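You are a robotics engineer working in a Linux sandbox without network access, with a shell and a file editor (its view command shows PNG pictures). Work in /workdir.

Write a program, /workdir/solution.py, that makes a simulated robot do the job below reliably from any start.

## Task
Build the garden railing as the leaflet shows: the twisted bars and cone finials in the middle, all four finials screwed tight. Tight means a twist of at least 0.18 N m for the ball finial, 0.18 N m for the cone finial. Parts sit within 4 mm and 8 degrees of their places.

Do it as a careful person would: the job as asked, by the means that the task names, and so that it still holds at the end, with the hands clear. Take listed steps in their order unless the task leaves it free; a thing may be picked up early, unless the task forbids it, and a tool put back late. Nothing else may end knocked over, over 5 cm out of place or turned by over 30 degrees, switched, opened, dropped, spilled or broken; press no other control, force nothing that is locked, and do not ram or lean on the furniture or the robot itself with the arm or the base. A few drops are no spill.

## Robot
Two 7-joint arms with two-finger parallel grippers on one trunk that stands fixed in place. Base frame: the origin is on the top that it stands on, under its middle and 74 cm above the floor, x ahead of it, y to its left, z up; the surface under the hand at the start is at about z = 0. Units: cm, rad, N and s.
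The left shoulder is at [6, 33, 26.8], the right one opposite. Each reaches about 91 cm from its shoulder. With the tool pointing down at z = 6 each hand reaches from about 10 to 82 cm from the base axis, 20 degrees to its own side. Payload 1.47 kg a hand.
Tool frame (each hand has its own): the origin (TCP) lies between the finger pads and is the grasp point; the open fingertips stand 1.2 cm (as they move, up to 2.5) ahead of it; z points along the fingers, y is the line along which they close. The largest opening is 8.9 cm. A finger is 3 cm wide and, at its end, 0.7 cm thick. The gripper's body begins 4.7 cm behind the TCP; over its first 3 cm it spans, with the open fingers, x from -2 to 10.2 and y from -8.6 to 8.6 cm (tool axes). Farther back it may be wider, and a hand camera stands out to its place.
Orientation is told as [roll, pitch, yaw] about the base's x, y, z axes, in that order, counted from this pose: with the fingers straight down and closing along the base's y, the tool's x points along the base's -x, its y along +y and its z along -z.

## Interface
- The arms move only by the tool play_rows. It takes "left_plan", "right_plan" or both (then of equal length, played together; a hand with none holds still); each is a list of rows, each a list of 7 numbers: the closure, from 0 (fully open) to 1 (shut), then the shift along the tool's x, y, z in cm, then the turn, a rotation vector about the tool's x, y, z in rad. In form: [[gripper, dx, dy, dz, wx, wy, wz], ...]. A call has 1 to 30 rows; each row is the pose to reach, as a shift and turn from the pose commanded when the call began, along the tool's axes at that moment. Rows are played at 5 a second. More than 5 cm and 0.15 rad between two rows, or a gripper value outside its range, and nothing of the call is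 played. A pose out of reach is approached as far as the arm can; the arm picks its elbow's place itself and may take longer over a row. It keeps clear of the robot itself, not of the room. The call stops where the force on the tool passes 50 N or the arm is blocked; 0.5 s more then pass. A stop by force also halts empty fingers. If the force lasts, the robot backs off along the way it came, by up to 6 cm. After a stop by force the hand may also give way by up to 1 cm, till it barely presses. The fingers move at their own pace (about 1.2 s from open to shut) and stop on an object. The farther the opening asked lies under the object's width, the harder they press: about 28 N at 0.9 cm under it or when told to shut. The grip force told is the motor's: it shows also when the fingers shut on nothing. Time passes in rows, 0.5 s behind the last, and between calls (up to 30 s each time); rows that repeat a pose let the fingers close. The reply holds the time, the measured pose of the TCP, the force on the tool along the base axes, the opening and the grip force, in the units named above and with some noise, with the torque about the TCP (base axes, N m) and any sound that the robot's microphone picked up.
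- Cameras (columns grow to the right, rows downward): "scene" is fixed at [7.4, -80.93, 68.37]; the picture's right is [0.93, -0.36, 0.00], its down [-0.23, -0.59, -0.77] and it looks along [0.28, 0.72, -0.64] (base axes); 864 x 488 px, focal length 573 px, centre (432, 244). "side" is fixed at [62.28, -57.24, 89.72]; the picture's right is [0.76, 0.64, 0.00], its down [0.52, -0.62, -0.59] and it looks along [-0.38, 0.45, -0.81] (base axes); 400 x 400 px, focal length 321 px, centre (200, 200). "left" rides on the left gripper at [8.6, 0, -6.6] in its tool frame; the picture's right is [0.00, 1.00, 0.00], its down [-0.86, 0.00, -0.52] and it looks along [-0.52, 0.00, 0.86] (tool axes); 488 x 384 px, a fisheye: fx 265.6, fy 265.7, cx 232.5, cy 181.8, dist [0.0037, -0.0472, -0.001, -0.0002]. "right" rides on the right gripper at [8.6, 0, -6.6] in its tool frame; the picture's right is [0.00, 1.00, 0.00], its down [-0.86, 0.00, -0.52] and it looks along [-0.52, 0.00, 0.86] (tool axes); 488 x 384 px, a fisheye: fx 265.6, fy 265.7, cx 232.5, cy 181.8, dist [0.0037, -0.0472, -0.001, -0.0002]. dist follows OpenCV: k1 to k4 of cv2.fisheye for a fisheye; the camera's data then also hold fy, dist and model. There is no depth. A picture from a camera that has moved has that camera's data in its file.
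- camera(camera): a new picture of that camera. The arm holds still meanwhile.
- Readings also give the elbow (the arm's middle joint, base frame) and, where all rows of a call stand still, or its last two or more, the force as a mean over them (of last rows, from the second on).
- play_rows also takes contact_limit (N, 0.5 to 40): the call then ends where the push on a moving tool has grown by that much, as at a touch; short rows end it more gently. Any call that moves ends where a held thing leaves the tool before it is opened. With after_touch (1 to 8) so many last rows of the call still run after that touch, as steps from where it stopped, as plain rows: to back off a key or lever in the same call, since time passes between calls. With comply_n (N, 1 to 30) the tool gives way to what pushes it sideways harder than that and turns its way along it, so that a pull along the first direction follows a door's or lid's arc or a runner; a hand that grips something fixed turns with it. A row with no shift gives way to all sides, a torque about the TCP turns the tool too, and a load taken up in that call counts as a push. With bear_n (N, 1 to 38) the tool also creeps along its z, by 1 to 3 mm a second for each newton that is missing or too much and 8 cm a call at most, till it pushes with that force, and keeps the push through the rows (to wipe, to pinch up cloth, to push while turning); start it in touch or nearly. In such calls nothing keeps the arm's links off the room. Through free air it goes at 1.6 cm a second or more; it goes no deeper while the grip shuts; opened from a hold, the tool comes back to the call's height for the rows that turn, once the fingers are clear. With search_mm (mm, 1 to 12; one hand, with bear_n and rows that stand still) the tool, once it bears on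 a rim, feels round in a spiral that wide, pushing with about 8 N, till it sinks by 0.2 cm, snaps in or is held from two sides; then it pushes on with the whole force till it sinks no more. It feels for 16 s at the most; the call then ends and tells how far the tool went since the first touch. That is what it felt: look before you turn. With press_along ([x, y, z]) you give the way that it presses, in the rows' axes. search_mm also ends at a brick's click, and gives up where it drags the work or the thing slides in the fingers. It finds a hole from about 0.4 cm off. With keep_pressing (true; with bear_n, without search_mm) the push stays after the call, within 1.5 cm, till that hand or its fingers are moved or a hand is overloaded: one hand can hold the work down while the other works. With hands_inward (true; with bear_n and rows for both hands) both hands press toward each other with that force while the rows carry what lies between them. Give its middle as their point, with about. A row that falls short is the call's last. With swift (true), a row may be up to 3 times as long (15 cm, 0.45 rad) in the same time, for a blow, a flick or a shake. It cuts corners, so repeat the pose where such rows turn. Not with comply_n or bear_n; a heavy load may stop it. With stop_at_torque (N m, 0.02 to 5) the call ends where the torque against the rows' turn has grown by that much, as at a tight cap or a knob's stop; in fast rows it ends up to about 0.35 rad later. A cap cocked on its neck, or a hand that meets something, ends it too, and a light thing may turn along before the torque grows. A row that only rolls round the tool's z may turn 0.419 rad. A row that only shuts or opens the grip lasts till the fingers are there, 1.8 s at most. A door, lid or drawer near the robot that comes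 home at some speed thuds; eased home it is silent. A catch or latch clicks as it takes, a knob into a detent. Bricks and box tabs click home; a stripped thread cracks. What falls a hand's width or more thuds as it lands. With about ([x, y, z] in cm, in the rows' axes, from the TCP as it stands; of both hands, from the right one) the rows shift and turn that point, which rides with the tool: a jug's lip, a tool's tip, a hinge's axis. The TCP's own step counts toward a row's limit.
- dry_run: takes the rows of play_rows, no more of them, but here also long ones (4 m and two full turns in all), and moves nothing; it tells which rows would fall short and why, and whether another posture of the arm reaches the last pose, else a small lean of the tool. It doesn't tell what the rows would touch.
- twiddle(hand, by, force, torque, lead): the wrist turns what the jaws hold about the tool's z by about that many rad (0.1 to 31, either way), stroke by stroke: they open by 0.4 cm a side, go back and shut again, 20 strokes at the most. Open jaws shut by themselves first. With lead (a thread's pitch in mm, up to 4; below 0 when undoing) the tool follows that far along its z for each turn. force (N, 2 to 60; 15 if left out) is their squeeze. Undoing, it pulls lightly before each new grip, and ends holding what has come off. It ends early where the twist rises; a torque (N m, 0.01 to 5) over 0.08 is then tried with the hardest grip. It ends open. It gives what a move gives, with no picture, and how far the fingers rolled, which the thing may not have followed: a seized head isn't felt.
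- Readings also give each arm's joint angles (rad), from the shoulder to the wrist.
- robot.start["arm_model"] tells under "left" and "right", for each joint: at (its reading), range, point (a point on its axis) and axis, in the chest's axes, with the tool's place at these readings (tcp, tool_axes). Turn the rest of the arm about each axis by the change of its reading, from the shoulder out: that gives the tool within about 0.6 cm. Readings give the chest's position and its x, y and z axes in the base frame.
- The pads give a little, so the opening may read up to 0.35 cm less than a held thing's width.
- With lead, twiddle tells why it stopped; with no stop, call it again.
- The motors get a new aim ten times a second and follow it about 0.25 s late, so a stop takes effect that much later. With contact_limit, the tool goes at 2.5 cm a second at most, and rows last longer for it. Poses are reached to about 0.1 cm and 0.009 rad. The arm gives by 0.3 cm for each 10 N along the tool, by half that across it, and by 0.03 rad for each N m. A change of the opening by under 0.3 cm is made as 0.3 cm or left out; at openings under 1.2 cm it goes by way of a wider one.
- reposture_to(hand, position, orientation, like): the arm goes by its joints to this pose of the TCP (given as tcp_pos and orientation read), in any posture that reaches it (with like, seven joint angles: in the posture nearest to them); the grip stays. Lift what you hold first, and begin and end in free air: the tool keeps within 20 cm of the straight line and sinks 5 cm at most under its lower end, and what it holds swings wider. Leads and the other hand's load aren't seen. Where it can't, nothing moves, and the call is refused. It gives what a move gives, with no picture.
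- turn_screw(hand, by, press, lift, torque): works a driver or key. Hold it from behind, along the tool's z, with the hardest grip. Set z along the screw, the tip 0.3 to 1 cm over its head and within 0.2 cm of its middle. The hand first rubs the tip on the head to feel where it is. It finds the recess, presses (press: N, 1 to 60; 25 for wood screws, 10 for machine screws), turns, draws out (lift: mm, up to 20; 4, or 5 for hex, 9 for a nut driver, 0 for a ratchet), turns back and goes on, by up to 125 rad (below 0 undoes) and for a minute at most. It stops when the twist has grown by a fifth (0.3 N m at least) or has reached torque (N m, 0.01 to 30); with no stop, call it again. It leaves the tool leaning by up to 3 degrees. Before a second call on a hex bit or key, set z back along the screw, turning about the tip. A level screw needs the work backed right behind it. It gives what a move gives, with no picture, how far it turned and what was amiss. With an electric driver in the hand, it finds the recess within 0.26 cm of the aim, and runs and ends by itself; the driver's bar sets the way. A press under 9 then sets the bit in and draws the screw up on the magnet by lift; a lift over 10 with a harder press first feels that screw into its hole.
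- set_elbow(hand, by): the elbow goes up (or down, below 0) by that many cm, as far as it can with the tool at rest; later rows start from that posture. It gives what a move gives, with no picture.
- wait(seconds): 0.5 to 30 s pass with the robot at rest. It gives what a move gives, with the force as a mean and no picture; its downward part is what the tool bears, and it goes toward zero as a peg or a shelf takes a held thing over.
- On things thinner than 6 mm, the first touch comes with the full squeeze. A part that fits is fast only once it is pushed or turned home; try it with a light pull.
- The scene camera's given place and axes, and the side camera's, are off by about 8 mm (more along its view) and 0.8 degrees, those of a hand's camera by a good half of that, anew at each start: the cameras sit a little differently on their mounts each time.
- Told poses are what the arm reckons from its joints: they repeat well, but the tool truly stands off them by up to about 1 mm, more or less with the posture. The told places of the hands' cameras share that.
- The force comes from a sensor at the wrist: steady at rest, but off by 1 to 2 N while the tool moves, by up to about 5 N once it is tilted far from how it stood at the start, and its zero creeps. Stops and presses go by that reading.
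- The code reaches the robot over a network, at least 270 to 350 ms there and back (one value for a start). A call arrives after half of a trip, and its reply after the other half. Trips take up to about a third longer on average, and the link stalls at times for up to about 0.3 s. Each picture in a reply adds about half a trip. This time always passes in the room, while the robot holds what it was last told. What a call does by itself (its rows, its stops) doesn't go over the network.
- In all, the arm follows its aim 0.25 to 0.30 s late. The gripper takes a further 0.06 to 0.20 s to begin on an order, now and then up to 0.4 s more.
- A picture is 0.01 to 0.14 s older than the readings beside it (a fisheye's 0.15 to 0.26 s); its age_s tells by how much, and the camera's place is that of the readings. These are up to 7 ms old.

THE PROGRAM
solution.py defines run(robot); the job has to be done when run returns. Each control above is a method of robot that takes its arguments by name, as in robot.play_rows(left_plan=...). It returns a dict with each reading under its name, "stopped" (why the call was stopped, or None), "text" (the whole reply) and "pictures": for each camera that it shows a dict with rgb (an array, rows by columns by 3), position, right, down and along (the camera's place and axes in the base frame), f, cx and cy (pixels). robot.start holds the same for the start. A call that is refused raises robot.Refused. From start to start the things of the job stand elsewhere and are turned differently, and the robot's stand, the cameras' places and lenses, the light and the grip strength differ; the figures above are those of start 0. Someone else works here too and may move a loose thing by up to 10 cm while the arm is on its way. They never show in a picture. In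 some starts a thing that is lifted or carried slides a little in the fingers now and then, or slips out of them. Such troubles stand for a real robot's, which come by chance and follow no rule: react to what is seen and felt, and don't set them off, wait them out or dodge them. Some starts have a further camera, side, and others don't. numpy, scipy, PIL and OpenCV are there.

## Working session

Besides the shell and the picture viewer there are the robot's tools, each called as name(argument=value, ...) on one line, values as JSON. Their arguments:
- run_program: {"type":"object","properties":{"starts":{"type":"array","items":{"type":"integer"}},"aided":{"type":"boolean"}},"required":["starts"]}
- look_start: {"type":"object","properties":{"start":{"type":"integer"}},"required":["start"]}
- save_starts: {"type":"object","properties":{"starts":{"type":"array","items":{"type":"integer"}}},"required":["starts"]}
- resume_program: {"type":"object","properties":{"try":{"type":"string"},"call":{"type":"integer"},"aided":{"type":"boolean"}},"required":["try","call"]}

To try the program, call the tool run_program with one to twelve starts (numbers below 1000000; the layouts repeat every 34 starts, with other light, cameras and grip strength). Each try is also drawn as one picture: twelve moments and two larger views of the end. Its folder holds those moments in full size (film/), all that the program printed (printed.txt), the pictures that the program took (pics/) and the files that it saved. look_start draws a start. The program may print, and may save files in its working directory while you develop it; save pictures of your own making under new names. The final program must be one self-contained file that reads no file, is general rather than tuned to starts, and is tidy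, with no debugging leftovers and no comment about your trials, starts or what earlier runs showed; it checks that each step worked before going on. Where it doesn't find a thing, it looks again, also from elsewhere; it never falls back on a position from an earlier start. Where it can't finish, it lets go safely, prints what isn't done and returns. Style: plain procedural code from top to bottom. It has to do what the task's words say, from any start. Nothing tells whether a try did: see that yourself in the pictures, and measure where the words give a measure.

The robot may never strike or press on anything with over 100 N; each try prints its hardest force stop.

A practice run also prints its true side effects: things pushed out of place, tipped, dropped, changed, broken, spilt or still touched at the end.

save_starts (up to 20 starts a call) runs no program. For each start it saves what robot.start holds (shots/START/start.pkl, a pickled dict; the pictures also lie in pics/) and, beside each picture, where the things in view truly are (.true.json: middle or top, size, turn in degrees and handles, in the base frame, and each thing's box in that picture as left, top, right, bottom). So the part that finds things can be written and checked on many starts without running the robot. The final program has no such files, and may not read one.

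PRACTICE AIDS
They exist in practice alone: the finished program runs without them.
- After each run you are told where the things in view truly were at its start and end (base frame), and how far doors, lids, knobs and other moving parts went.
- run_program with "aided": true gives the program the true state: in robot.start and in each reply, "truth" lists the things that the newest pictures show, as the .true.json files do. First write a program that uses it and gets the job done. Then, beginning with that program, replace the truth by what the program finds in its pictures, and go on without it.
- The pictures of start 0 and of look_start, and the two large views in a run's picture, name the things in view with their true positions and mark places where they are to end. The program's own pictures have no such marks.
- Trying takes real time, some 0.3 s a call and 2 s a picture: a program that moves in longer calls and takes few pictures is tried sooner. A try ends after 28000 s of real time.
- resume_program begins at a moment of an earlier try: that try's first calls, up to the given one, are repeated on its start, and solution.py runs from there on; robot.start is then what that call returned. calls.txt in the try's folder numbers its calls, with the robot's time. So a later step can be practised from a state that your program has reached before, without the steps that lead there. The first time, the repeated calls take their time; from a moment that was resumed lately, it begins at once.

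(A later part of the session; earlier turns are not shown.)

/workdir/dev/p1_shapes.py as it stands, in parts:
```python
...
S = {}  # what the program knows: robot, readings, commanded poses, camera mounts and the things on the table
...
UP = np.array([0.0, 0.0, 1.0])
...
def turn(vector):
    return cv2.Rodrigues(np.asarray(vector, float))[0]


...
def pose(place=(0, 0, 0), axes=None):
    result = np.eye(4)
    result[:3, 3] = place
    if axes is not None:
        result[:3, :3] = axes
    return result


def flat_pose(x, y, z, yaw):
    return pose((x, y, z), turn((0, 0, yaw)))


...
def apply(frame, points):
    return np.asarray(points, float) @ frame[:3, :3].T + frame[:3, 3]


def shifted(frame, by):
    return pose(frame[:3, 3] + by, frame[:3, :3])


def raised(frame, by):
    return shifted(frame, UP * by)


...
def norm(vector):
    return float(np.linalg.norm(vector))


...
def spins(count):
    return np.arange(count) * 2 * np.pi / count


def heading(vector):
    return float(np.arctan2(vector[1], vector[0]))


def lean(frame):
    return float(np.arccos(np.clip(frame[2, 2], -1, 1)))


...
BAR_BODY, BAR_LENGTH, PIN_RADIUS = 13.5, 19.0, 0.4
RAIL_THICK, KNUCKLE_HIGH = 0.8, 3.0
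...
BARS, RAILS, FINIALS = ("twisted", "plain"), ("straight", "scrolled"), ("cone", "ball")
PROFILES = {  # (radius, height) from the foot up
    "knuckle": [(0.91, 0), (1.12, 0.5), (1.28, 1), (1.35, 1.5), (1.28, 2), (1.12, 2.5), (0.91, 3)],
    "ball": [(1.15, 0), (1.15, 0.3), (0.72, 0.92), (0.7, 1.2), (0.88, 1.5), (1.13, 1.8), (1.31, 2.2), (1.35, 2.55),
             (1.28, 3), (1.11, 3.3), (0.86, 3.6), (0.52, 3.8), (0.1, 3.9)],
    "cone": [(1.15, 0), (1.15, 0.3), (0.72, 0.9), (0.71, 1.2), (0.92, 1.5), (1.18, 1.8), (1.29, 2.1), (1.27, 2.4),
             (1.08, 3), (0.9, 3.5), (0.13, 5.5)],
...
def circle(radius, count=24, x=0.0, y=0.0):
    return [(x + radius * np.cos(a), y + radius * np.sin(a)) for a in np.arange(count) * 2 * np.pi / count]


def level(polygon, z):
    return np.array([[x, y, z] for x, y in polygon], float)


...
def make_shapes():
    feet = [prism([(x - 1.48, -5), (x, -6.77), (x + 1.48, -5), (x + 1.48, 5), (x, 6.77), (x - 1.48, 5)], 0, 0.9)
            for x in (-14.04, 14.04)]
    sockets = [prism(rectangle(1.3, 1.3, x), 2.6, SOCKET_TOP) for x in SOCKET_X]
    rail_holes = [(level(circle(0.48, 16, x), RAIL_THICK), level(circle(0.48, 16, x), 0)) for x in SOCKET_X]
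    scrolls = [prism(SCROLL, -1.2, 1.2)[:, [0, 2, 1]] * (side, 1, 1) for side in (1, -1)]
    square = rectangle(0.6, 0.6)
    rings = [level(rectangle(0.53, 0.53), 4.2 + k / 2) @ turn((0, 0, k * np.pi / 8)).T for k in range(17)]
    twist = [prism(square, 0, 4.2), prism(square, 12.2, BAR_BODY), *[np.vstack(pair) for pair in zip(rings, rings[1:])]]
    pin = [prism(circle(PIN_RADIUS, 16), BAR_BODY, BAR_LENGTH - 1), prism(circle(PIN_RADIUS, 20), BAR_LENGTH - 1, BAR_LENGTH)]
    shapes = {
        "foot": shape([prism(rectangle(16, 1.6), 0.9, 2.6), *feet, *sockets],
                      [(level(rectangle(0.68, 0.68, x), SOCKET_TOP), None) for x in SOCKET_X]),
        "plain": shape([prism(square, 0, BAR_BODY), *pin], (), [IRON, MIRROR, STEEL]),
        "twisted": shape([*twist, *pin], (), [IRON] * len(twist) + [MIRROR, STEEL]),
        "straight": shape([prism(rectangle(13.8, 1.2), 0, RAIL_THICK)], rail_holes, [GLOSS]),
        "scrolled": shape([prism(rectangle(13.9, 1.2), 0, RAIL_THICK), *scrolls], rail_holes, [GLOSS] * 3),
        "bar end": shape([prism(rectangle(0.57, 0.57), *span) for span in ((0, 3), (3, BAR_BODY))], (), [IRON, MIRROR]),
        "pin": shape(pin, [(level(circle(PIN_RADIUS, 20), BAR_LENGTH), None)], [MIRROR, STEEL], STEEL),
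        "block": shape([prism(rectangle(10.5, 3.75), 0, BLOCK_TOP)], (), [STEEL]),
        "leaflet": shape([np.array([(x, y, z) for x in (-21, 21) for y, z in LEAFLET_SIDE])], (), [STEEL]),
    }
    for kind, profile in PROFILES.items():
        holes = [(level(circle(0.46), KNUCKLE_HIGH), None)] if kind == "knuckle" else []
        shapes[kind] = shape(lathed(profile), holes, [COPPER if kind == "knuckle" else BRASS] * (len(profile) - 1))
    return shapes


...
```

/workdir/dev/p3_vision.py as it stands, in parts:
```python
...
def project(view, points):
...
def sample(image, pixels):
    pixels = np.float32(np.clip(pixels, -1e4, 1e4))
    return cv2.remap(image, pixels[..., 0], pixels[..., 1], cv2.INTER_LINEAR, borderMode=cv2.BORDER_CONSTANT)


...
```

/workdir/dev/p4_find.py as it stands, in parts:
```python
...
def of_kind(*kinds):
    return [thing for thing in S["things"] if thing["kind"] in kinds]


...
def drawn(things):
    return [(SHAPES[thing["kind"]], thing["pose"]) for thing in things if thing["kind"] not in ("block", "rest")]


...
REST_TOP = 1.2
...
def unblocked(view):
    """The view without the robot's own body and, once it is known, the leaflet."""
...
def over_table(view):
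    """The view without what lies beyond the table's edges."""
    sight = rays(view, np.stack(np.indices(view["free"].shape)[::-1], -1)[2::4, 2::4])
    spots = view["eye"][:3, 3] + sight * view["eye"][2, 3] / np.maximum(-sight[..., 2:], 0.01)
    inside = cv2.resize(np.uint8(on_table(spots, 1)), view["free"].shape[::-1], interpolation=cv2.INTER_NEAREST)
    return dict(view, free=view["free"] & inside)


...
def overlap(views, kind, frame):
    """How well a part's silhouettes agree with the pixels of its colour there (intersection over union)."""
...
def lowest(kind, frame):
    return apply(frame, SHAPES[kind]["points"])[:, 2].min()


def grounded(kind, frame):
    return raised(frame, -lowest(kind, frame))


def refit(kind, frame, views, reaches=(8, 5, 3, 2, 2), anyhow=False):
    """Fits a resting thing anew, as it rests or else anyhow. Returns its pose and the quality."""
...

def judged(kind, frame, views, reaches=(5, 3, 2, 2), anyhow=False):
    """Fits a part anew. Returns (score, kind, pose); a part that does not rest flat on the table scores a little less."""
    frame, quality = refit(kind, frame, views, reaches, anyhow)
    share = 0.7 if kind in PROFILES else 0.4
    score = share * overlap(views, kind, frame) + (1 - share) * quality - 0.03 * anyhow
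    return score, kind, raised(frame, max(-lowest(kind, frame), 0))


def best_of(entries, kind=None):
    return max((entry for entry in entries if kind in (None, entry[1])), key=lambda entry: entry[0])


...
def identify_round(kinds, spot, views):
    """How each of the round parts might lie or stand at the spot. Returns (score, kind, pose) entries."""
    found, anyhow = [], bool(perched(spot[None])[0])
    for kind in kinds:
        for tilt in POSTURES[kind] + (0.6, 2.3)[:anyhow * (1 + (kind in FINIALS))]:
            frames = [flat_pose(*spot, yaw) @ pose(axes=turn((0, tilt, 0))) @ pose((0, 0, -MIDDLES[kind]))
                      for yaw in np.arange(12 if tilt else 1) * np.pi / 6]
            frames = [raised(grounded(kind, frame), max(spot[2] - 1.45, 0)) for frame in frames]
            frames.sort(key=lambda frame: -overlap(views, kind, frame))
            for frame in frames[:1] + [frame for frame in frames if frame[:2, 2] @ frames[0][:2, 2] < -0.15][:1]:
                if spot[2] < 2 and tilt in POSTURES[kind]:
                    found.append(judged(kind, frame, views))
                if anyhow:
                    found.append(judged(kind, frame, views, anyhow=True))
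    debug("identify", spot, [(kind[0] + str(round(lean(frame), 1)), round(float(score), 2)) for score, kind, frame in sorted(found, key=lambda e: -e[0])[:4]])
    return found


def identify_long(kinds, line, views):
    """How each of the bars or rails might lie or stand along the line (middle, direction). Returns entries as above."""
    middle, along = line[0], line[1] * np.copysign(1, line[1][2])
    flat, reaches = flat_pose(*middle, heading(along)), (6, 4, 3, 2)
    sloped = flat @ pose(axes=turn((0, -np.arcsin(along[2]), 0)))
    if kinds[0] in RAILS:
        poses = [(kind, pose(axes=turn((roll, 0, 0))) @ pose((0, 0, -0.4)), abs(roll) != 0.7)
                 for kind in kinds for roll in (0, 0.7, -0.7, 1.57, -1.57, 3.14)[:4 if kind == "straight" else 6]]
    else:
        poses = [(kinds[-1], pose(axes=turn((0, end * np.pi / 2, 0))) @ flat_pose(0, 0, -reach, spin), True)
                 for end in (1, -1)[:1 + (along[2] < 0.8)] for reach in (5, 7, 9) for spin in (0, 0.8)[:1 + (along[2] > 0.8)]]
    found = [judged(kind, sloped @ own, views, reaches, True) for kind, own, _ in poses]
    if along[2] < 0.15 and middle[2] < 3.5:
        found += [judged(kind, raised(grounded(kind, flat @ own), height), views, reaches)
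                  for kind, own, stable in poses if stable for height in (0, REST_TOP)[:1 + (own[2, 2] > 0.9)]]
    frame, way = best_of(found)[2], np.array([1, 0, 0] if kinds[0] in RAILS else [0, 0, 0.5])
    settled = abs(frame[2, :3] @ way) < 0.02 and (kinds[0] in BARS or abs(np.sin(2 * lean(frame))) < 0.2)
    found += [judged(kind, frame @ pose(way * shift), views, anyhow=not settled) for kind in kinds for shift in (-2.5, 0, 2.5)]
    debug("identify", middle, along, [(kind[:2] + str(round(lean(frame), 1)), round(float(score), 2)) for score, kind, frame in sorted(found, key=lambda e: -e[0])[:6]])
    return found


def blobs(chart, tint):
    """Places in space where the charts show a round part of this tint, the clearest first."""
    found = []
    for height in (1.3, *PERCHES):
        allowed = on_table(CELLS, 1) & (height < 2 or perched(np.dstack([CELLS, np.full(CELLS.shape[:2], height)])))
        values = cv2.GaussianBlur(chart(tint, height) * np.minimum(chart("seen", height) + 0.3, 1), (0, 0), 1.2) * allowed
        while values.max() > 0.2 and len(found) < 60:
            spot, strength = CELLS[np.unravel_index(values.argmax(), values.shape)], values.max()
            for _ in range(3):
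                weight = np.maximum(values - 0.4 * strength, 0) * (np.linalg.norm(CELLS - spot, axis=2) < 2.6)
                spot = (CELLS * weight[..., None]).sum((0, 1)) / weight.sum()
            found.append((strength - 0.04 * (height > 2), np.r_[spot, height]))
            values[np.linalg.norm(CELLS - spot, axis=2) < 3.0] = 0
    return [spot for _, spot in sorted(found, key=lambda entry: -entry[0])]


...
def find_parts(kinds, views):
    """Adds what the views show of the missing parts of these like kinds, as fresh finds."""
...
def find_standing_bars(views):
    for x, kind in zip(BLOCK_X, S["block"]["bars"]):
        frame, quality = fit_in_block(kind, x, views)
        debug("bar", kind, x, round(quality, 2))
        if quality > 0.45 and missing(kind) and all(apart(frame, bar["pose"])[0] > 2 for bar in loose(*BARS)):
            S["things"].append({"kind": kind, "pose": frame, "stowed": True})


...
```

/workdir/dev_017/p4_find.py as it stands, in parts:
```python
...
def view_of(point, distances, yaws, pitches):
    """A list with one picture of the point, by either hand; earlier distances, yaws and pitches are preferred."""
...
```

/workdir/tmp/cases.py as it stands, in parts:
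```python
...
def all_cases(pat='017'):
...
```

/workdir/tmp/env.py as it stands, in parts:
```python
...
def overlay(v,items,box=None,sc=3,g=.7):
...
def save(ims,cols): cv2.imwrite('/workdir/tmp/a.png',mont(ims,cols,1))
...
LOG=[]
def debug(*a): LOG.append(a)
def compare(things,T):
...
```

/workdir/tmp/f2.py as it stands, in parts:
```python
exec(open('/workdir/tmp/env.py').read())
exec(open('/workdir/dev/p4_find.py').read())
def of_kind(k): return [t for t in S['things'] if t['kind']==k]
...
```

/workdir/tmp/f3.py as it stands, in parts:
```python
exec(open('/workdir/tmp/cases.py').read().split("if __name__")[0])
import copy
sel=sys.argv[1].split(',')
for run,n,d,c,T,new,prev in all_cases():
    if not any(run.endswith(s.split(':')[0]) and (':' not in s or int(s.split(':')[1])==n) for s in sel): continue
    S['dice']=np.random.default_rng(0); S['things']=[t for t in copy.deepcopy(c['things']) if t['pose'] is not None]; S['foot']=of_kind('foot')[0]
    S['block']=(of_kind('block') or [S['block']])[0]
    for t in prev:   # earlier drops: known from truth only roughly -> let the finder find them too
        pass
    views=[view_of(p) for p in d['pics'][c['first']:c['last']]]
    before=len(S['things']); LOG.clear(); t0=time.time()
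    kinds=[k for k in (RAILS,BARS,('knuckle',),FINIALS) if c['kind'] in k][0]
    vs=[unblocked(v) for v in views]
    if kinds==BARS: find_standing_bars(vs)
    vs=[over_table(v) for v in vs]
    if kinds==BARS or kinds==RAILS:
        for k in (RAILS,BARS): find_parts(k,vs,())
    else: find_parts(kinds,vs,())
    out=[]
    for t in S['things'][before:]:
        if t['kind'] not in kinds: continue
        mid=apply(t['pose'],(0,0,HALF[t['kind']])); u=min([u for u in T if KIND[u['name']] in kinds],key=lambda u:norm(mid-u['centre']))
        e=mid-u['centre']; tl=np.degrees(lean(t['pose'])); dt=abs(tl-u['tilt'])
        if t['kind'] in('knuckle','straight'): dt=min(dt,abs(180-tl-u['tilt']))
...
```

View /workdir/tmp/a.png

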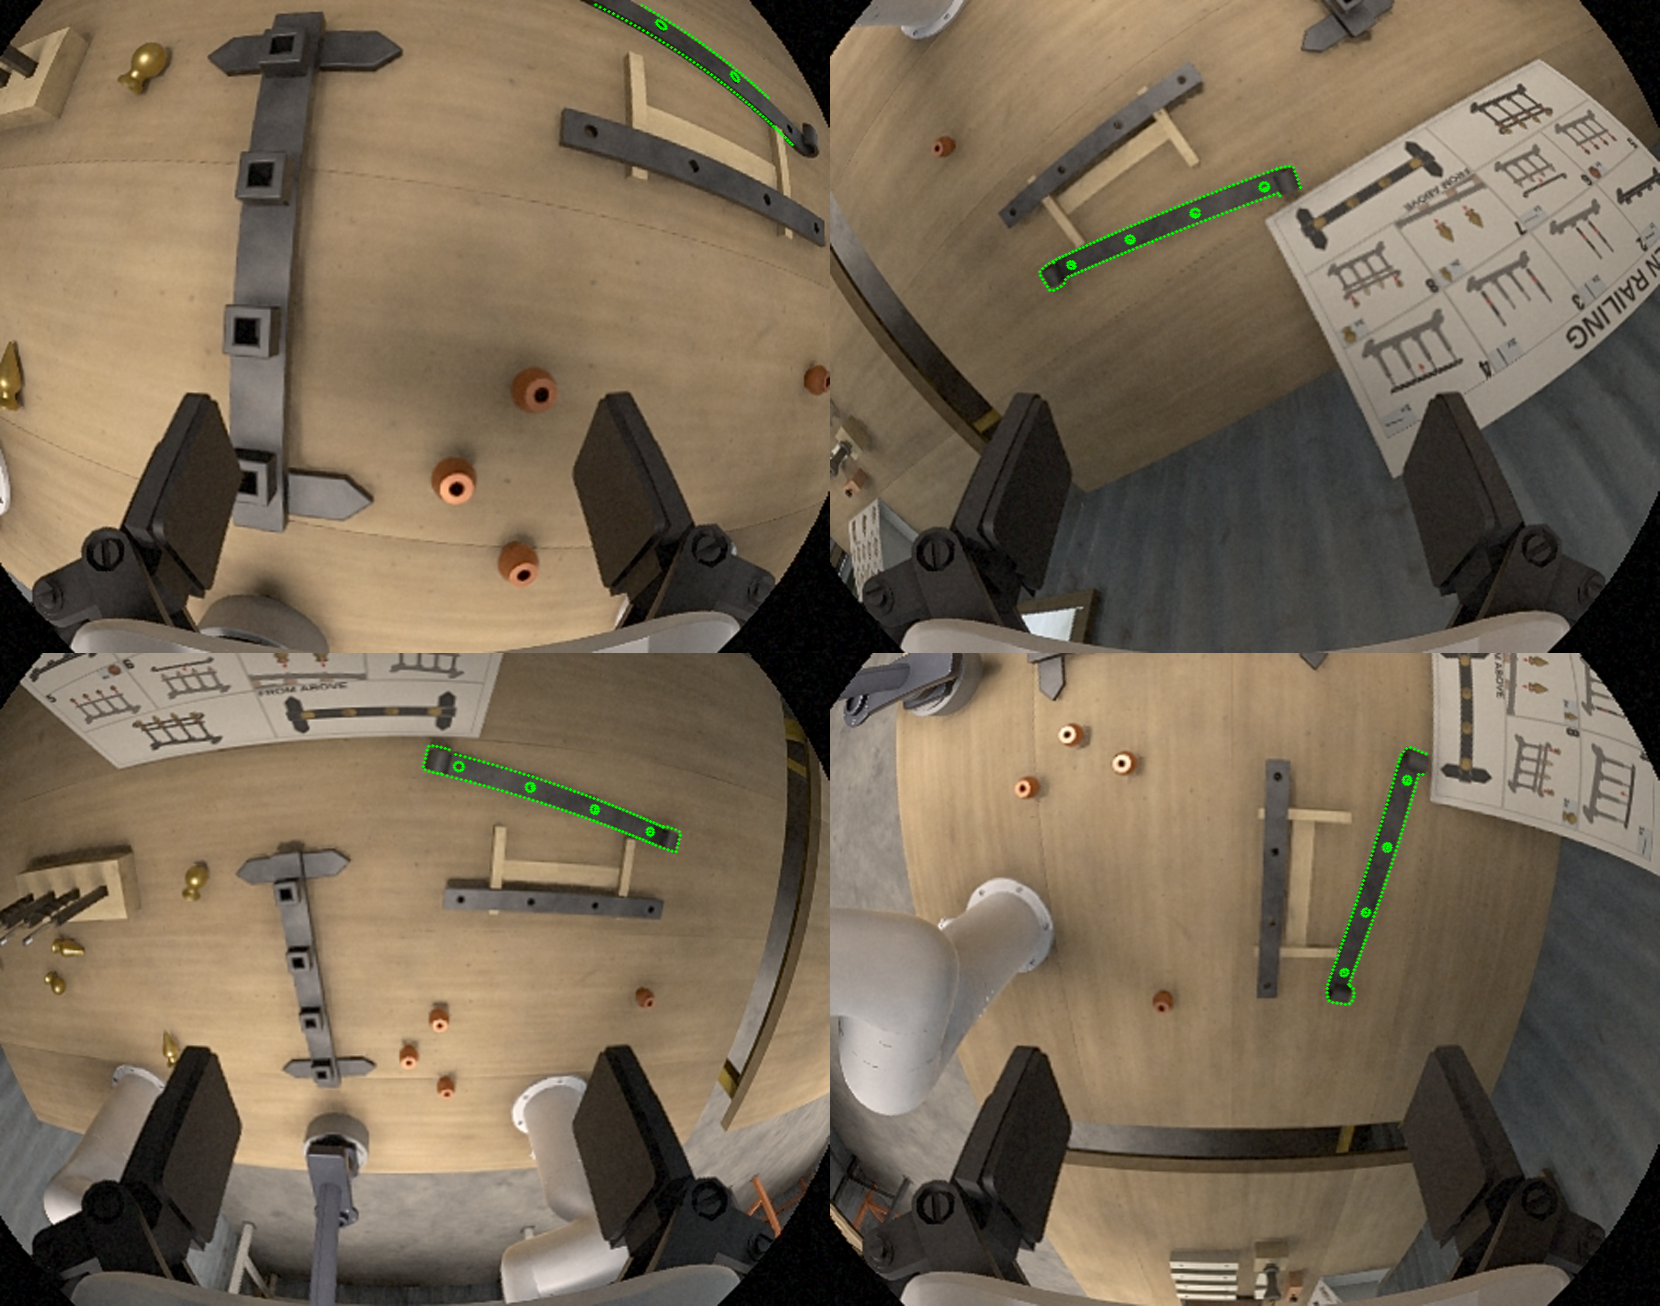

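```bash
cd /workdir; python - <<'EOF'
p=open('dev/p4_find.py').read()
a=p.index('def judged('); b=p.index('def best_of(')
p=p[:a]+'''def bore_shown(views, frame):
    """How clearly the views show a knuckle's dark bore where it should be."""
    clarity = 0.0
    for view, (height, side) in product(views, ((KNUCKLE_HIGH, 1), (0, -1))):
        points = apply(frame, level([(0, 0), *circle(0.68, 8)], height))
        sight = view["eye"][:3, 3] - points[0]
        if side * frame[:3, 2] @ sight > 0.3 * norm(sight):
            red = sample(view["image"], project(view, points)[None])[0, :, 0] + 5
            clarity += np.clip(1 - red[0] / np.median(red[1:]), -0.2, 0.5) / len(views)
    return clarity


def likeness(views, kind, frame):
    return overlap(views, kind, frame) + (0.4 * bore_shown(views, frame) if kind == "knuckle" else 0)


def judged(kind, frame, views, reaches=(5, 3, 2, 2), anyhow=False):
    """Fits a part anew. Returns (score, kind, pose); a part that does not rest flat on the table scores a little less."""
    frame, quality = refit(kind, frame, views, reaches, anyhow)
    share, sunk = 0.7 if kind in PROFILES else 0.4, max(-lowest(kind, frame), 0)
    score = share * likeness(views, kind, frame) + (1 - share) * quality - 0.03 * anyhow - 0.15 * max(sunk - 0.15, 0)
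    return score, kind, raised(frame, sunk)


'''+p[b:]
p=p.replace('''                      for yaw in np.arange(12 if tilt else 1) * np.pi / 6]''','''                      for yaw in spins(16 if tilt else 1)]''')
p=p.replace('frames.sort(key=lambda frame: -overlap(views, kind, frame))','frames.sort(key=lambda frame: -likeness(views, kind, frame))')
a=p.index('def identify_long('); b=p.index('def blobs(')
p=p[:a]+'''def long_fits(kinds, middle, along, views):
    """Fits of the bars or rails in all ways in which they might lie or stand along a line."""
    along = along * np.copysign(1, along[2])
    flat, reaches = flat_pose(*middle, heading(along)), (6, 4, 3, 2)
    sloped = flat @ pose(axes=turn((0, -np.arcsin(along[2]), 0)))
    if kinds[0] in RAILS:
        poses = [(kind, pose(axes=turn((roll, 0, 0))) @ pose((0, 0, -0.4)), abs(roll) != 0.7)
                 for kind in kinds for roll in (0, 0.7, -0.7, 1.57, -1.57, 3.14)[:4 if kind == "straight" else 6]]
    else:
        poses = [(kinds[-1], pose(axes=turn((0, end * np.pi / 2, 0))) @ flat_pose(0, 0, -reach, spin), True)
                 for end in (1, -1)[:1 + (along[2] < 0.8)] for reach in (6, 8) for spin in (0, 0.8)[:1 + (along[2] > 0.8)]]
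    found = [judged(kind, sloped @ own, views, reaches, True) for kind, own, _ in poses]
    if along[2] < 0.15 and middle[2] < 3.5:
        found += [judged(kind, raised(grounded(kind, flat @ own), height), views, reaches)
                  for kind, own, stable in poses if stable for height in (0, REST_TOP)[:1 + (own[2, 2] > 0.9)]]
    return found


def identify_long(kinds, line, views):
    """How each of the bars or rails might lie or stand near the line (middle, direction). Returns entries as above."""
    found, (middle, along) = [], line
    own_axis, own_middle = ((1, 0, 0), (0, 0, 0.4)) if kinds[0] in RAILS else (UP, UP * BAR_BODY / 2)
    for _ in range(2):
        found += long_fits(kinds, middle, along, views)
        _, kind, frame = best_of(found)
        along = frame[:3, :3] @ own_axis
        settled = abs(along[2]) < 0.02 and (kind in BARS or abs(np.sin(2 * lean(frame))) < 0.2)
        shift = max(np.arange(-5, 5.1, 0.5), key=lambda shift: overlap(views, kind, shifted(frame, along * shift)))
        found += [judged(kind, shifted(frame, along * by), views, anyhow=not settled) for kind in kinds for by in (0, shift)]
        middle = apply(best_of(found)[2], own_middle)
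    debug("identify", middle, along, [(kind[:2] + str(round(lean(frame), 1)), round(float(score), 2)) for score, kind, frame in sorted(found, key=lambda e: -e[0])[:6]])
    return found


'''+p[b:]
open('dev/p4_find.py','w').write(p)
p=open('dev/p1_shapes.py').read()
p=p.replace('''        holes = [(level(circle(0.46), KNUCKLE_HIGH), None)] if kind == "knuckle" else []''','''        holes = [(level(circle(0.46), KNUCKLE_HIGH), None), (level(circle(0.46), 0)[::-1], None)] * (kind == "knuckle")''')
open('dev/p1_shapes.py','w').write(p)
EOF
(python tmp/f4.py '016_*' > tmp/o1.txt 2>&1 &  python tmp/f4.py '017_start20[4-9]' > tmp/o2.txt 2>&1; wait); cat tmp/o1.txt tmp/o2.txt
```

```text
016_start170 | str e0.2,-0.4 t4/0 ; BAD scr e1.7,0.1 t6/0 | miss [] asked 26 min 0.71 32
016_start175 | scr e0.2,0.4 t6/0 ; str e0.3,-0.2 t3/0 | miss [] asked 26 min 0.66 32
016_start176 | str e0.2,0.0 t1/0 ; scr e0.0,0.0 t34/40 ; BAD con e0.1,0.1 t86/101 | miss [] asked 24 min 0.61 37
016_start180 | str e0.2,-0.1 t6/0 ; scr e0.2,0.2 t11/0 | miss [] asked 26 min 0.55 32
016_start187 | scr e0.1,0.2 t2/0 ; str e0.0,0.1 t1/0 | miss [] asked 28 min 0.74 34
016_start192 | str e0.0,0.0 t5/0 ; scr e0.3,0.3 t7/0 | miss [] asked 30 min 0.71 31
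016_start195 | scr e0.0,-0.0 t32/32 ; str e0.1,-0.2 t3/0 | miss [] asked 28 min 0.65 40
016_start201 | scr e0.1,-0.0 t4/0 ; str e0.0,0.1 t6/0 | miss [] asked 22 min 0.7 32
017_start204 | str e0.1,-0.0 t2/0 ; scr e0.2,0.1 t3/0 | miss [] asked 26 min 0.76 32
017_start205 | str e0.0,0.0 t4/0 ; scr e0.1,0.0 t0/0 | miss [] asked 22 min 0.77 31
017_start206 | str e0.1,-0.0 t3/0 ; scr e0.0,0.2 t1/0 | miss [] asked 30 min 0.73 32
017_start207 | str e0.1,-0.2 t2/0 ; BAD scr e2.5,-0.0 t5/0 | miss [] asked 28 min 0.64 38
017_start208 | str e0.0,-0.1 t3/0 ; BAD scr e2.6,0.0 t3/0 | miss [] asked 27 min 0.66 32
017_start209 | scr e0.1,0.1 t6/0 ; str e0.1,-0.1 t3/0 | miss [] asked 26 min 0.7 32
```

```bash
cd /workdir; python tmp/f4.py '017_start208' v | grep -v "in place\|bar \|\[('k\|\[('b\|\[('c" | cut -c1-220
```

```text
017_start208 | str e0.0,-0.1 t3/0 ; BAD scr e2.6,0.0 t3/0 | miss [] asked 27 min 0.66 32
    calibrate 8 [-0.433  0.028 -0.002  0.003 -0.004 -0.001  0.042  0.057 -0.497 -0.006 -0.002 -0.002 -0.089  0.123 -0.237  0.006  0.003 -0.008] 0.94
    block 0.85
    identify [ 43.404 -37.704   1.753] [-0.177  0.984 -0.004] [('st2.6', 0.76), ('st2.6', 0.76), ('st2.6', 0.76), ('st2.6', 0.75), ('st2.5', 0.73), ('st0.1', 0.7)]
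    identify [ 36.718 -36.458   1.582] [-0.178  0.984 -0.001] [('st0.0', 0.77), ('st0.0', 0.77), ('st0.0', 0.77), ('st0.0', 0.76), ('st0.0', 0.76), ('st0.5', 0.76)]
    found straight 0.77 [ 36.718 -36.458   1.582] 0.02
    found scrolled 0.67 [ 43.211 -36.345   1.405] 0.01
    found knuckle 0.95 [ 29.429 -45.282   1.5  ] 0.0
    found knuckle 0.94 [ 24.244 -55.902   1.5  ] 0.0
    found knuckle 0.91 [ 39.092 -10.916   1.5  ] 0.0
    found knuckle 0.79 [ 9.777 -1.95   1.5  ] 0.0
    found ball 0.76 [23.624 22.176  2.   ] 0.0
    found cone 0.76 [29.017 11.717  1.304] 1.76
    found cone 0.73 [23.186 32.742  1.304] 1.76
    found ball 0.71 [21.258 12.967  1.32 ] 1.52
    calibrate 19 [-0.06  -0.042  0.001  0.025 -0.026  0.039 -0.198 -0.089 -0.137 -0.003  0.003 -0.002 -0.152 -0.043  0.038 -0.     0.003  0.   ] 0.85
    block 0.71
    twist [ 0.151 -0.023  0.088 -0.424]
    block 0.72
    identify [ 36.811 -36.539   1.537] [-0.178  0.984  0.001] [('st0.1', 0.81), ('st0.1', 0.81), ('st0.1', 0.81), ('st0.1', 0.81), ('st0.1', 0.81), ('st0.1', 0.81)]
    identify [ 42.72  -33.831   1.756] [-0.178  0.984 -0.005] [('st2.6', 0.74), ('st2.5', 0.74), ('st2.5', 0.74), ('st0.1', 0.72), ('st0.1', 0.72), ('st0.0', 0.72)]
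    found straight 0.81 [ 36.811 -36.539   1.537] 0.05
    found scrolled 0.66 [ 43.494 -37.919   1.611] 0.05
    found knuckle 1.04 [ 39.206 -11.001   1.5  ] 0.0
    found knuckle 1.0 [ 9.822 -1.987  1.5  ] 0.0
    found knuckle 0.94 [ 24.287 -55.887   1.5  ] 0.0
    found knuckle 0.93 [ 29.44  -45.326   1.5  ] 0.0
    found cone 0.82 [28.999 11.731  1.304] 1.76
    found ball 0.81 [21.266 12.99   1.32 ] 1.52
    found ball 0.8 [23.619 22.124  2.   ] 0.0
    found cone 0.76 [23.155 32.711  1.304] 1.76
    stock lea[60.2 -8.8  0. ] foo[ 23.5 -12.    0. ] twi[42.  14.9  0.8] pla[42.3  9.9  0.8] twi[42.7  4.9  0.8] pla[43.  -0.1  0.8] blo[42.5  7.4  0. ] str[ 36.8 -36.5   1.1] scr[ 43.5 -37.9   1.2] knu[ 39.2 -11.    0. 
```

```bash
cd /workdir; python - <<'EOF'
p=open('dev/p4_find.py').read()
a=p.index('def identify_long('); b=p.index('def blobs(')
p=p[:a]+'''def identify_long(kinds, line, views):
    """How each of the bars or rails might lie or stand near the line (middle, direction). Returns entries as above."""
    found, (middle, along), rails = [], line, kinds[0] in RAILS
    own_axis, own_middle = ((1, 0, 0), (0, 0, 0.4)) if rails else (UP, UP * BAR_BODY / 2)
    for _ in range(2):
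        found += long_fits(kinds, middle, along, views)
        for kind in kinds:
            frame = best_of(found, kind if rails else None)[2]
            along = frame[:3, :3] @ own_axis
            settled = abs(along[2]) < 0.02 and (not rails or abs(np.sin(2 * lean(frame))) < 0.2)
            shift = max(np.arange(-5, 5.1, 0.5), key=lambda shift: overlap(views, kind, shifted(frame, along * shift)))
            found += [judged(kind, shifted(frame, along * by), views, anyhow=not settled) for by in {0, shift}]
        frame = best_of(found)[2]
        middle, along = apply(frame, own_middle), frame[:3, :3] @ own_axis
    debug("identify", middle, along, [(kind[:2] + str(round(lean(frame), 1)), round(float(score), 2)) for score, kind, frame in sorted(found, key=lambda e: -e[0])[:6]])
    return found


'''+p[b:]
open('dev/p4_find.py','w').write(p)
open('tmp/f3.py','w').write('''exec(open('/workdir/tmp/cases.py').read().split("if __name__")[0])
import copy
sel=sys.argv[1].split(',')
for run,n,d,c,T,new,prev in all_cases():
    if not any(run.endswith(s.split(':')[0]) and (':' not in s or int(s.split(':')[1])==n) for s in sel): continue
    S['dice']=np.random.default_rng(0); S['things']=[t for t in copy.deepcopy(c['things']) if t['pose'] is not None]; S['foot']=of_kind('foot')[0]
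    S['block']=(of_kind('block') or [S['block']])[0]
    views=[view_of(p) for p in d['pics'][c['first']:c['last']]]
    old=list(S['things']); LOG.clear(); t0=time.time()
    kinds=[k for k in (RAILS,BARS,('knuckle',),FINIALS) if c['kind'] in k][0]
    vs=[unblocked(v) for v in views]
    if kinds==BARS: find_standing_bars(vs)
    vs=[over_table(v) for v in vs]
    if kinds==BARS or kinds==RAILS:
        for k in (RAILS,BARS): find_parts(k,vs)
    else: find_parts(kinds,vs)
    N=[t for t in S['things'] if not any(t is o for o in old) and t['kind'] in kinds]
    if 'last' in sys.argv or n==len(d['S']['cases'])-1 or d['S']['cases'][n+1]['kind'] not in kinds:
        print(run[-3:],n,c['kind'][:3],'|',' ; '.join(r[1] for r in compare(N,T)),'| miss',sum(map(missing,kinds)),[round(float(l[2]),2) for l in LOG if l[0]=='found'],round(time.time()-t0),flush=True)
    if 'v' in sys.argv:
        for l in LOG: print('   ',*l)
        ims=[overlay(v,drawn(N),None,1.2,.7) for v in views]; save(ims,4)
'''.replace("    S['dice']=","    grp=lambda k:[g for g in (RAILS,BARS,('knuckle',),FINIALS) if k in g][0]\n    if ':' not in sys.argv[1] and n<len(d['S']['cases'])-1 and grp(d['S']['cases'][n+1]['kind'])==grp(c['kind']): continue\n    S['dice']=").replace("if 'last' in sys.argv or n==len(d['S']['cases'])-1 or d['S']['cases'][n+1]['kind'] not in kinds:","if 1:"))
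EOF
(python tmp/f3.py 204,205,206,207,208 > tmp/o1.txt 2>&1 &  python tmp/f3.py 209,210,211,212,215 > tmp/o2.txt 2>&1; wait); cat tmp/o1.txt tmp/o2.txt
```

```text
205 3 knu | knu e0.0,0.1 t0/0 ; knu e0.1,0.1 t34/34 ; knu e0.0,0.0 t0/0 ; knu e0.0,0.0 t0/0 | miss 0 [0.89, 0.86, 0.83, 0.83] 3
205 4 scr | scr e0.1,-0.0 t4/4 | miss 0 [0.82] 2
205 8 bal | con e0.1,-0.0 t101/101 ; bal e0.0,0.1 t87/87 ; BAD bal/con e0.5,0.1 t87/101 ; BAD con e1.7,1.6 t0/101 | miss 0 [0.78, 0.71, 0.57, 0.52] 5
206 3 pla | BAD twi/pla e13.3,0.8 t2/0 ; twi e0.1,0.0 t83/83 ; BAD pla/twi e0.0,-0.1 t90/90 ; pla e0.1,0.0 t0/0 | miss 0 [0.84, 0.82, 0.71] 7
206 5 scr | scr e0.1,0.1 t93/90 ; str e0.1,-0.0 t1/178 | miss 0 [0.82, 0.78, 0.83, 0.81, 0.75, 0.63] 16
207 0 str | BAD str e0.1,0.5 t33/172 | miss 0 [0.8] 2
207 4 knu | knu e0.1,0.0 t0/180 ; knu e0.1,-0.0 t70/110 ; knu e0.1,-0.3 t68/109 ; knu e0.1,0.0 t0/180 | miss 0 [0.88, 0.82, 0.79, 0.67] 4
207 5 scr | scr e0.0,0.1 t60/56 ; str e0.1,0.1 t4/177 | miss 0 [0.81, 0.78] 5
207 9 bal | bal e0.1,-0.0 t0/0 ; con e0.0,-0.0 t101/101 ; bal e0.0,0.1 t87/87 ; con e0.1,-0.1 t101/86 | miss 0 [0.76, 0.75, 0.73, 0.72] 5
208 3 knu | knu e0.1,0.0 t0/0 ; knu e0.1,0.0 t0/0 ; knu e0.1,0.2 t3/0 ; knu e0.1,0.0 t0/180 | miss 0 [0.99, 0.96, 0.82, 0.77] 2
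208 4 scr | scr e0.1,-0.2 t4/2 | miss 0 [0.73] 2
208 8 bal | con e0.0,-0.0 t101/101 ; con e0.0,-0.0 t101/101 ; bal e0.1,0.1 t87/87 ; bal e0.0,0.1 t87/87 | miss 0 [0.78, 0.76, 0.74, 0.73] 4
209 3 pla | pla e0.2,-0.0 t0/0 ; twi e0.1,0.1 t90/90 ; pla e0.1,0.3 t99/98 ; BAD twi/pla e5.2,-6.3 t88/0 | miss 0 [0.8, 0.78, 0.47] 9
209 5 scr | BAD str e0.1,-0.1 t31/0 ; BAD scr e10.2,-0.3 t88/90 | miss 0 [0.83, 0.48, 0.81, 0.63, 0.61] 23
210 0 str | str e0.0,0.3 t7/180 | miss 0 [0.84] 1
210 4 knu | knu e0.0,0.2 t2/0 ; knu e0.0,0.1 t70/71 ; knu e0.0,-0.0 t70/70 ; BAD knu e0.2,-0.1 t90/70 | miss 0 [0.82, 0.79, 0.72, 0.68] 4
210 5 scr | str e0.0,0.3 t7/180 ; BAD scr e0.5,-0.4 t2/2 | miss 0 [0.86, 0.77] 4
210 9 bal | BAD con/bal e0.8,0.1 t86/87 ; bal e0.0,0.1 t87/87 ; con e0.0,-0.0 t101/101 | miss 0 [0.6, 0.7, 0.68] 5
211 3 knu | knu e0.0,0.0 t0/0 ; knu e0.0,0.0 t0/0 ; knu e0.1,0.1 t70/71 ; knu e0.4,0.1 t70/109 | miss 0 [0.96, 0.92, 0.81, 0.7] 3
211 4 scr | scr e0.2,-0.1 t2/3 | miss 0 [0.81] 2
211 8 bal | con e0.1,-0.0 t101/101 ; bal e0.1,0.1 t87/87 ; con e0.1,0.0 t86/86 ; bal e0.1,0.1 t87/87 | miss 0 [0.79, 0.78, 0.77, 0.74] 4
212 3 pla | BAD pla e5.6,0.0 t90/90 ; twi e0.1,0.0 t90/90 ; BAD pla/twi e0.0,0.3 t105/104 ; BAD twi/pla e0.9,6.4 t7/74 | miss 0 [0.81, 0.78, 0.75, 0.56] 12
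212 5 scr | scr e0.0,0.1 t4/3 ; str e0.0,0.0 t4/2 | miss 0 [0.79, 0.71, 0.8, 0.77, 0.65] 17
215 3 pla | twi e0.1,-0.0 t0/0 ; pla e0.1,-0.1 t80/79 ; twi e0.1,0.0 t79/79 ; pla e0.1,0.0 t0/0 | miss 0 [0.81, 0.78, 0.63] 10
215 5 scr | BAD str e0.4,0.5 t34/4 ; scr e0.4,0.1 t1/0 | miss 0 [0.89, 0.8, 0.89, 0.75, 0.63, 0.56] 16
```

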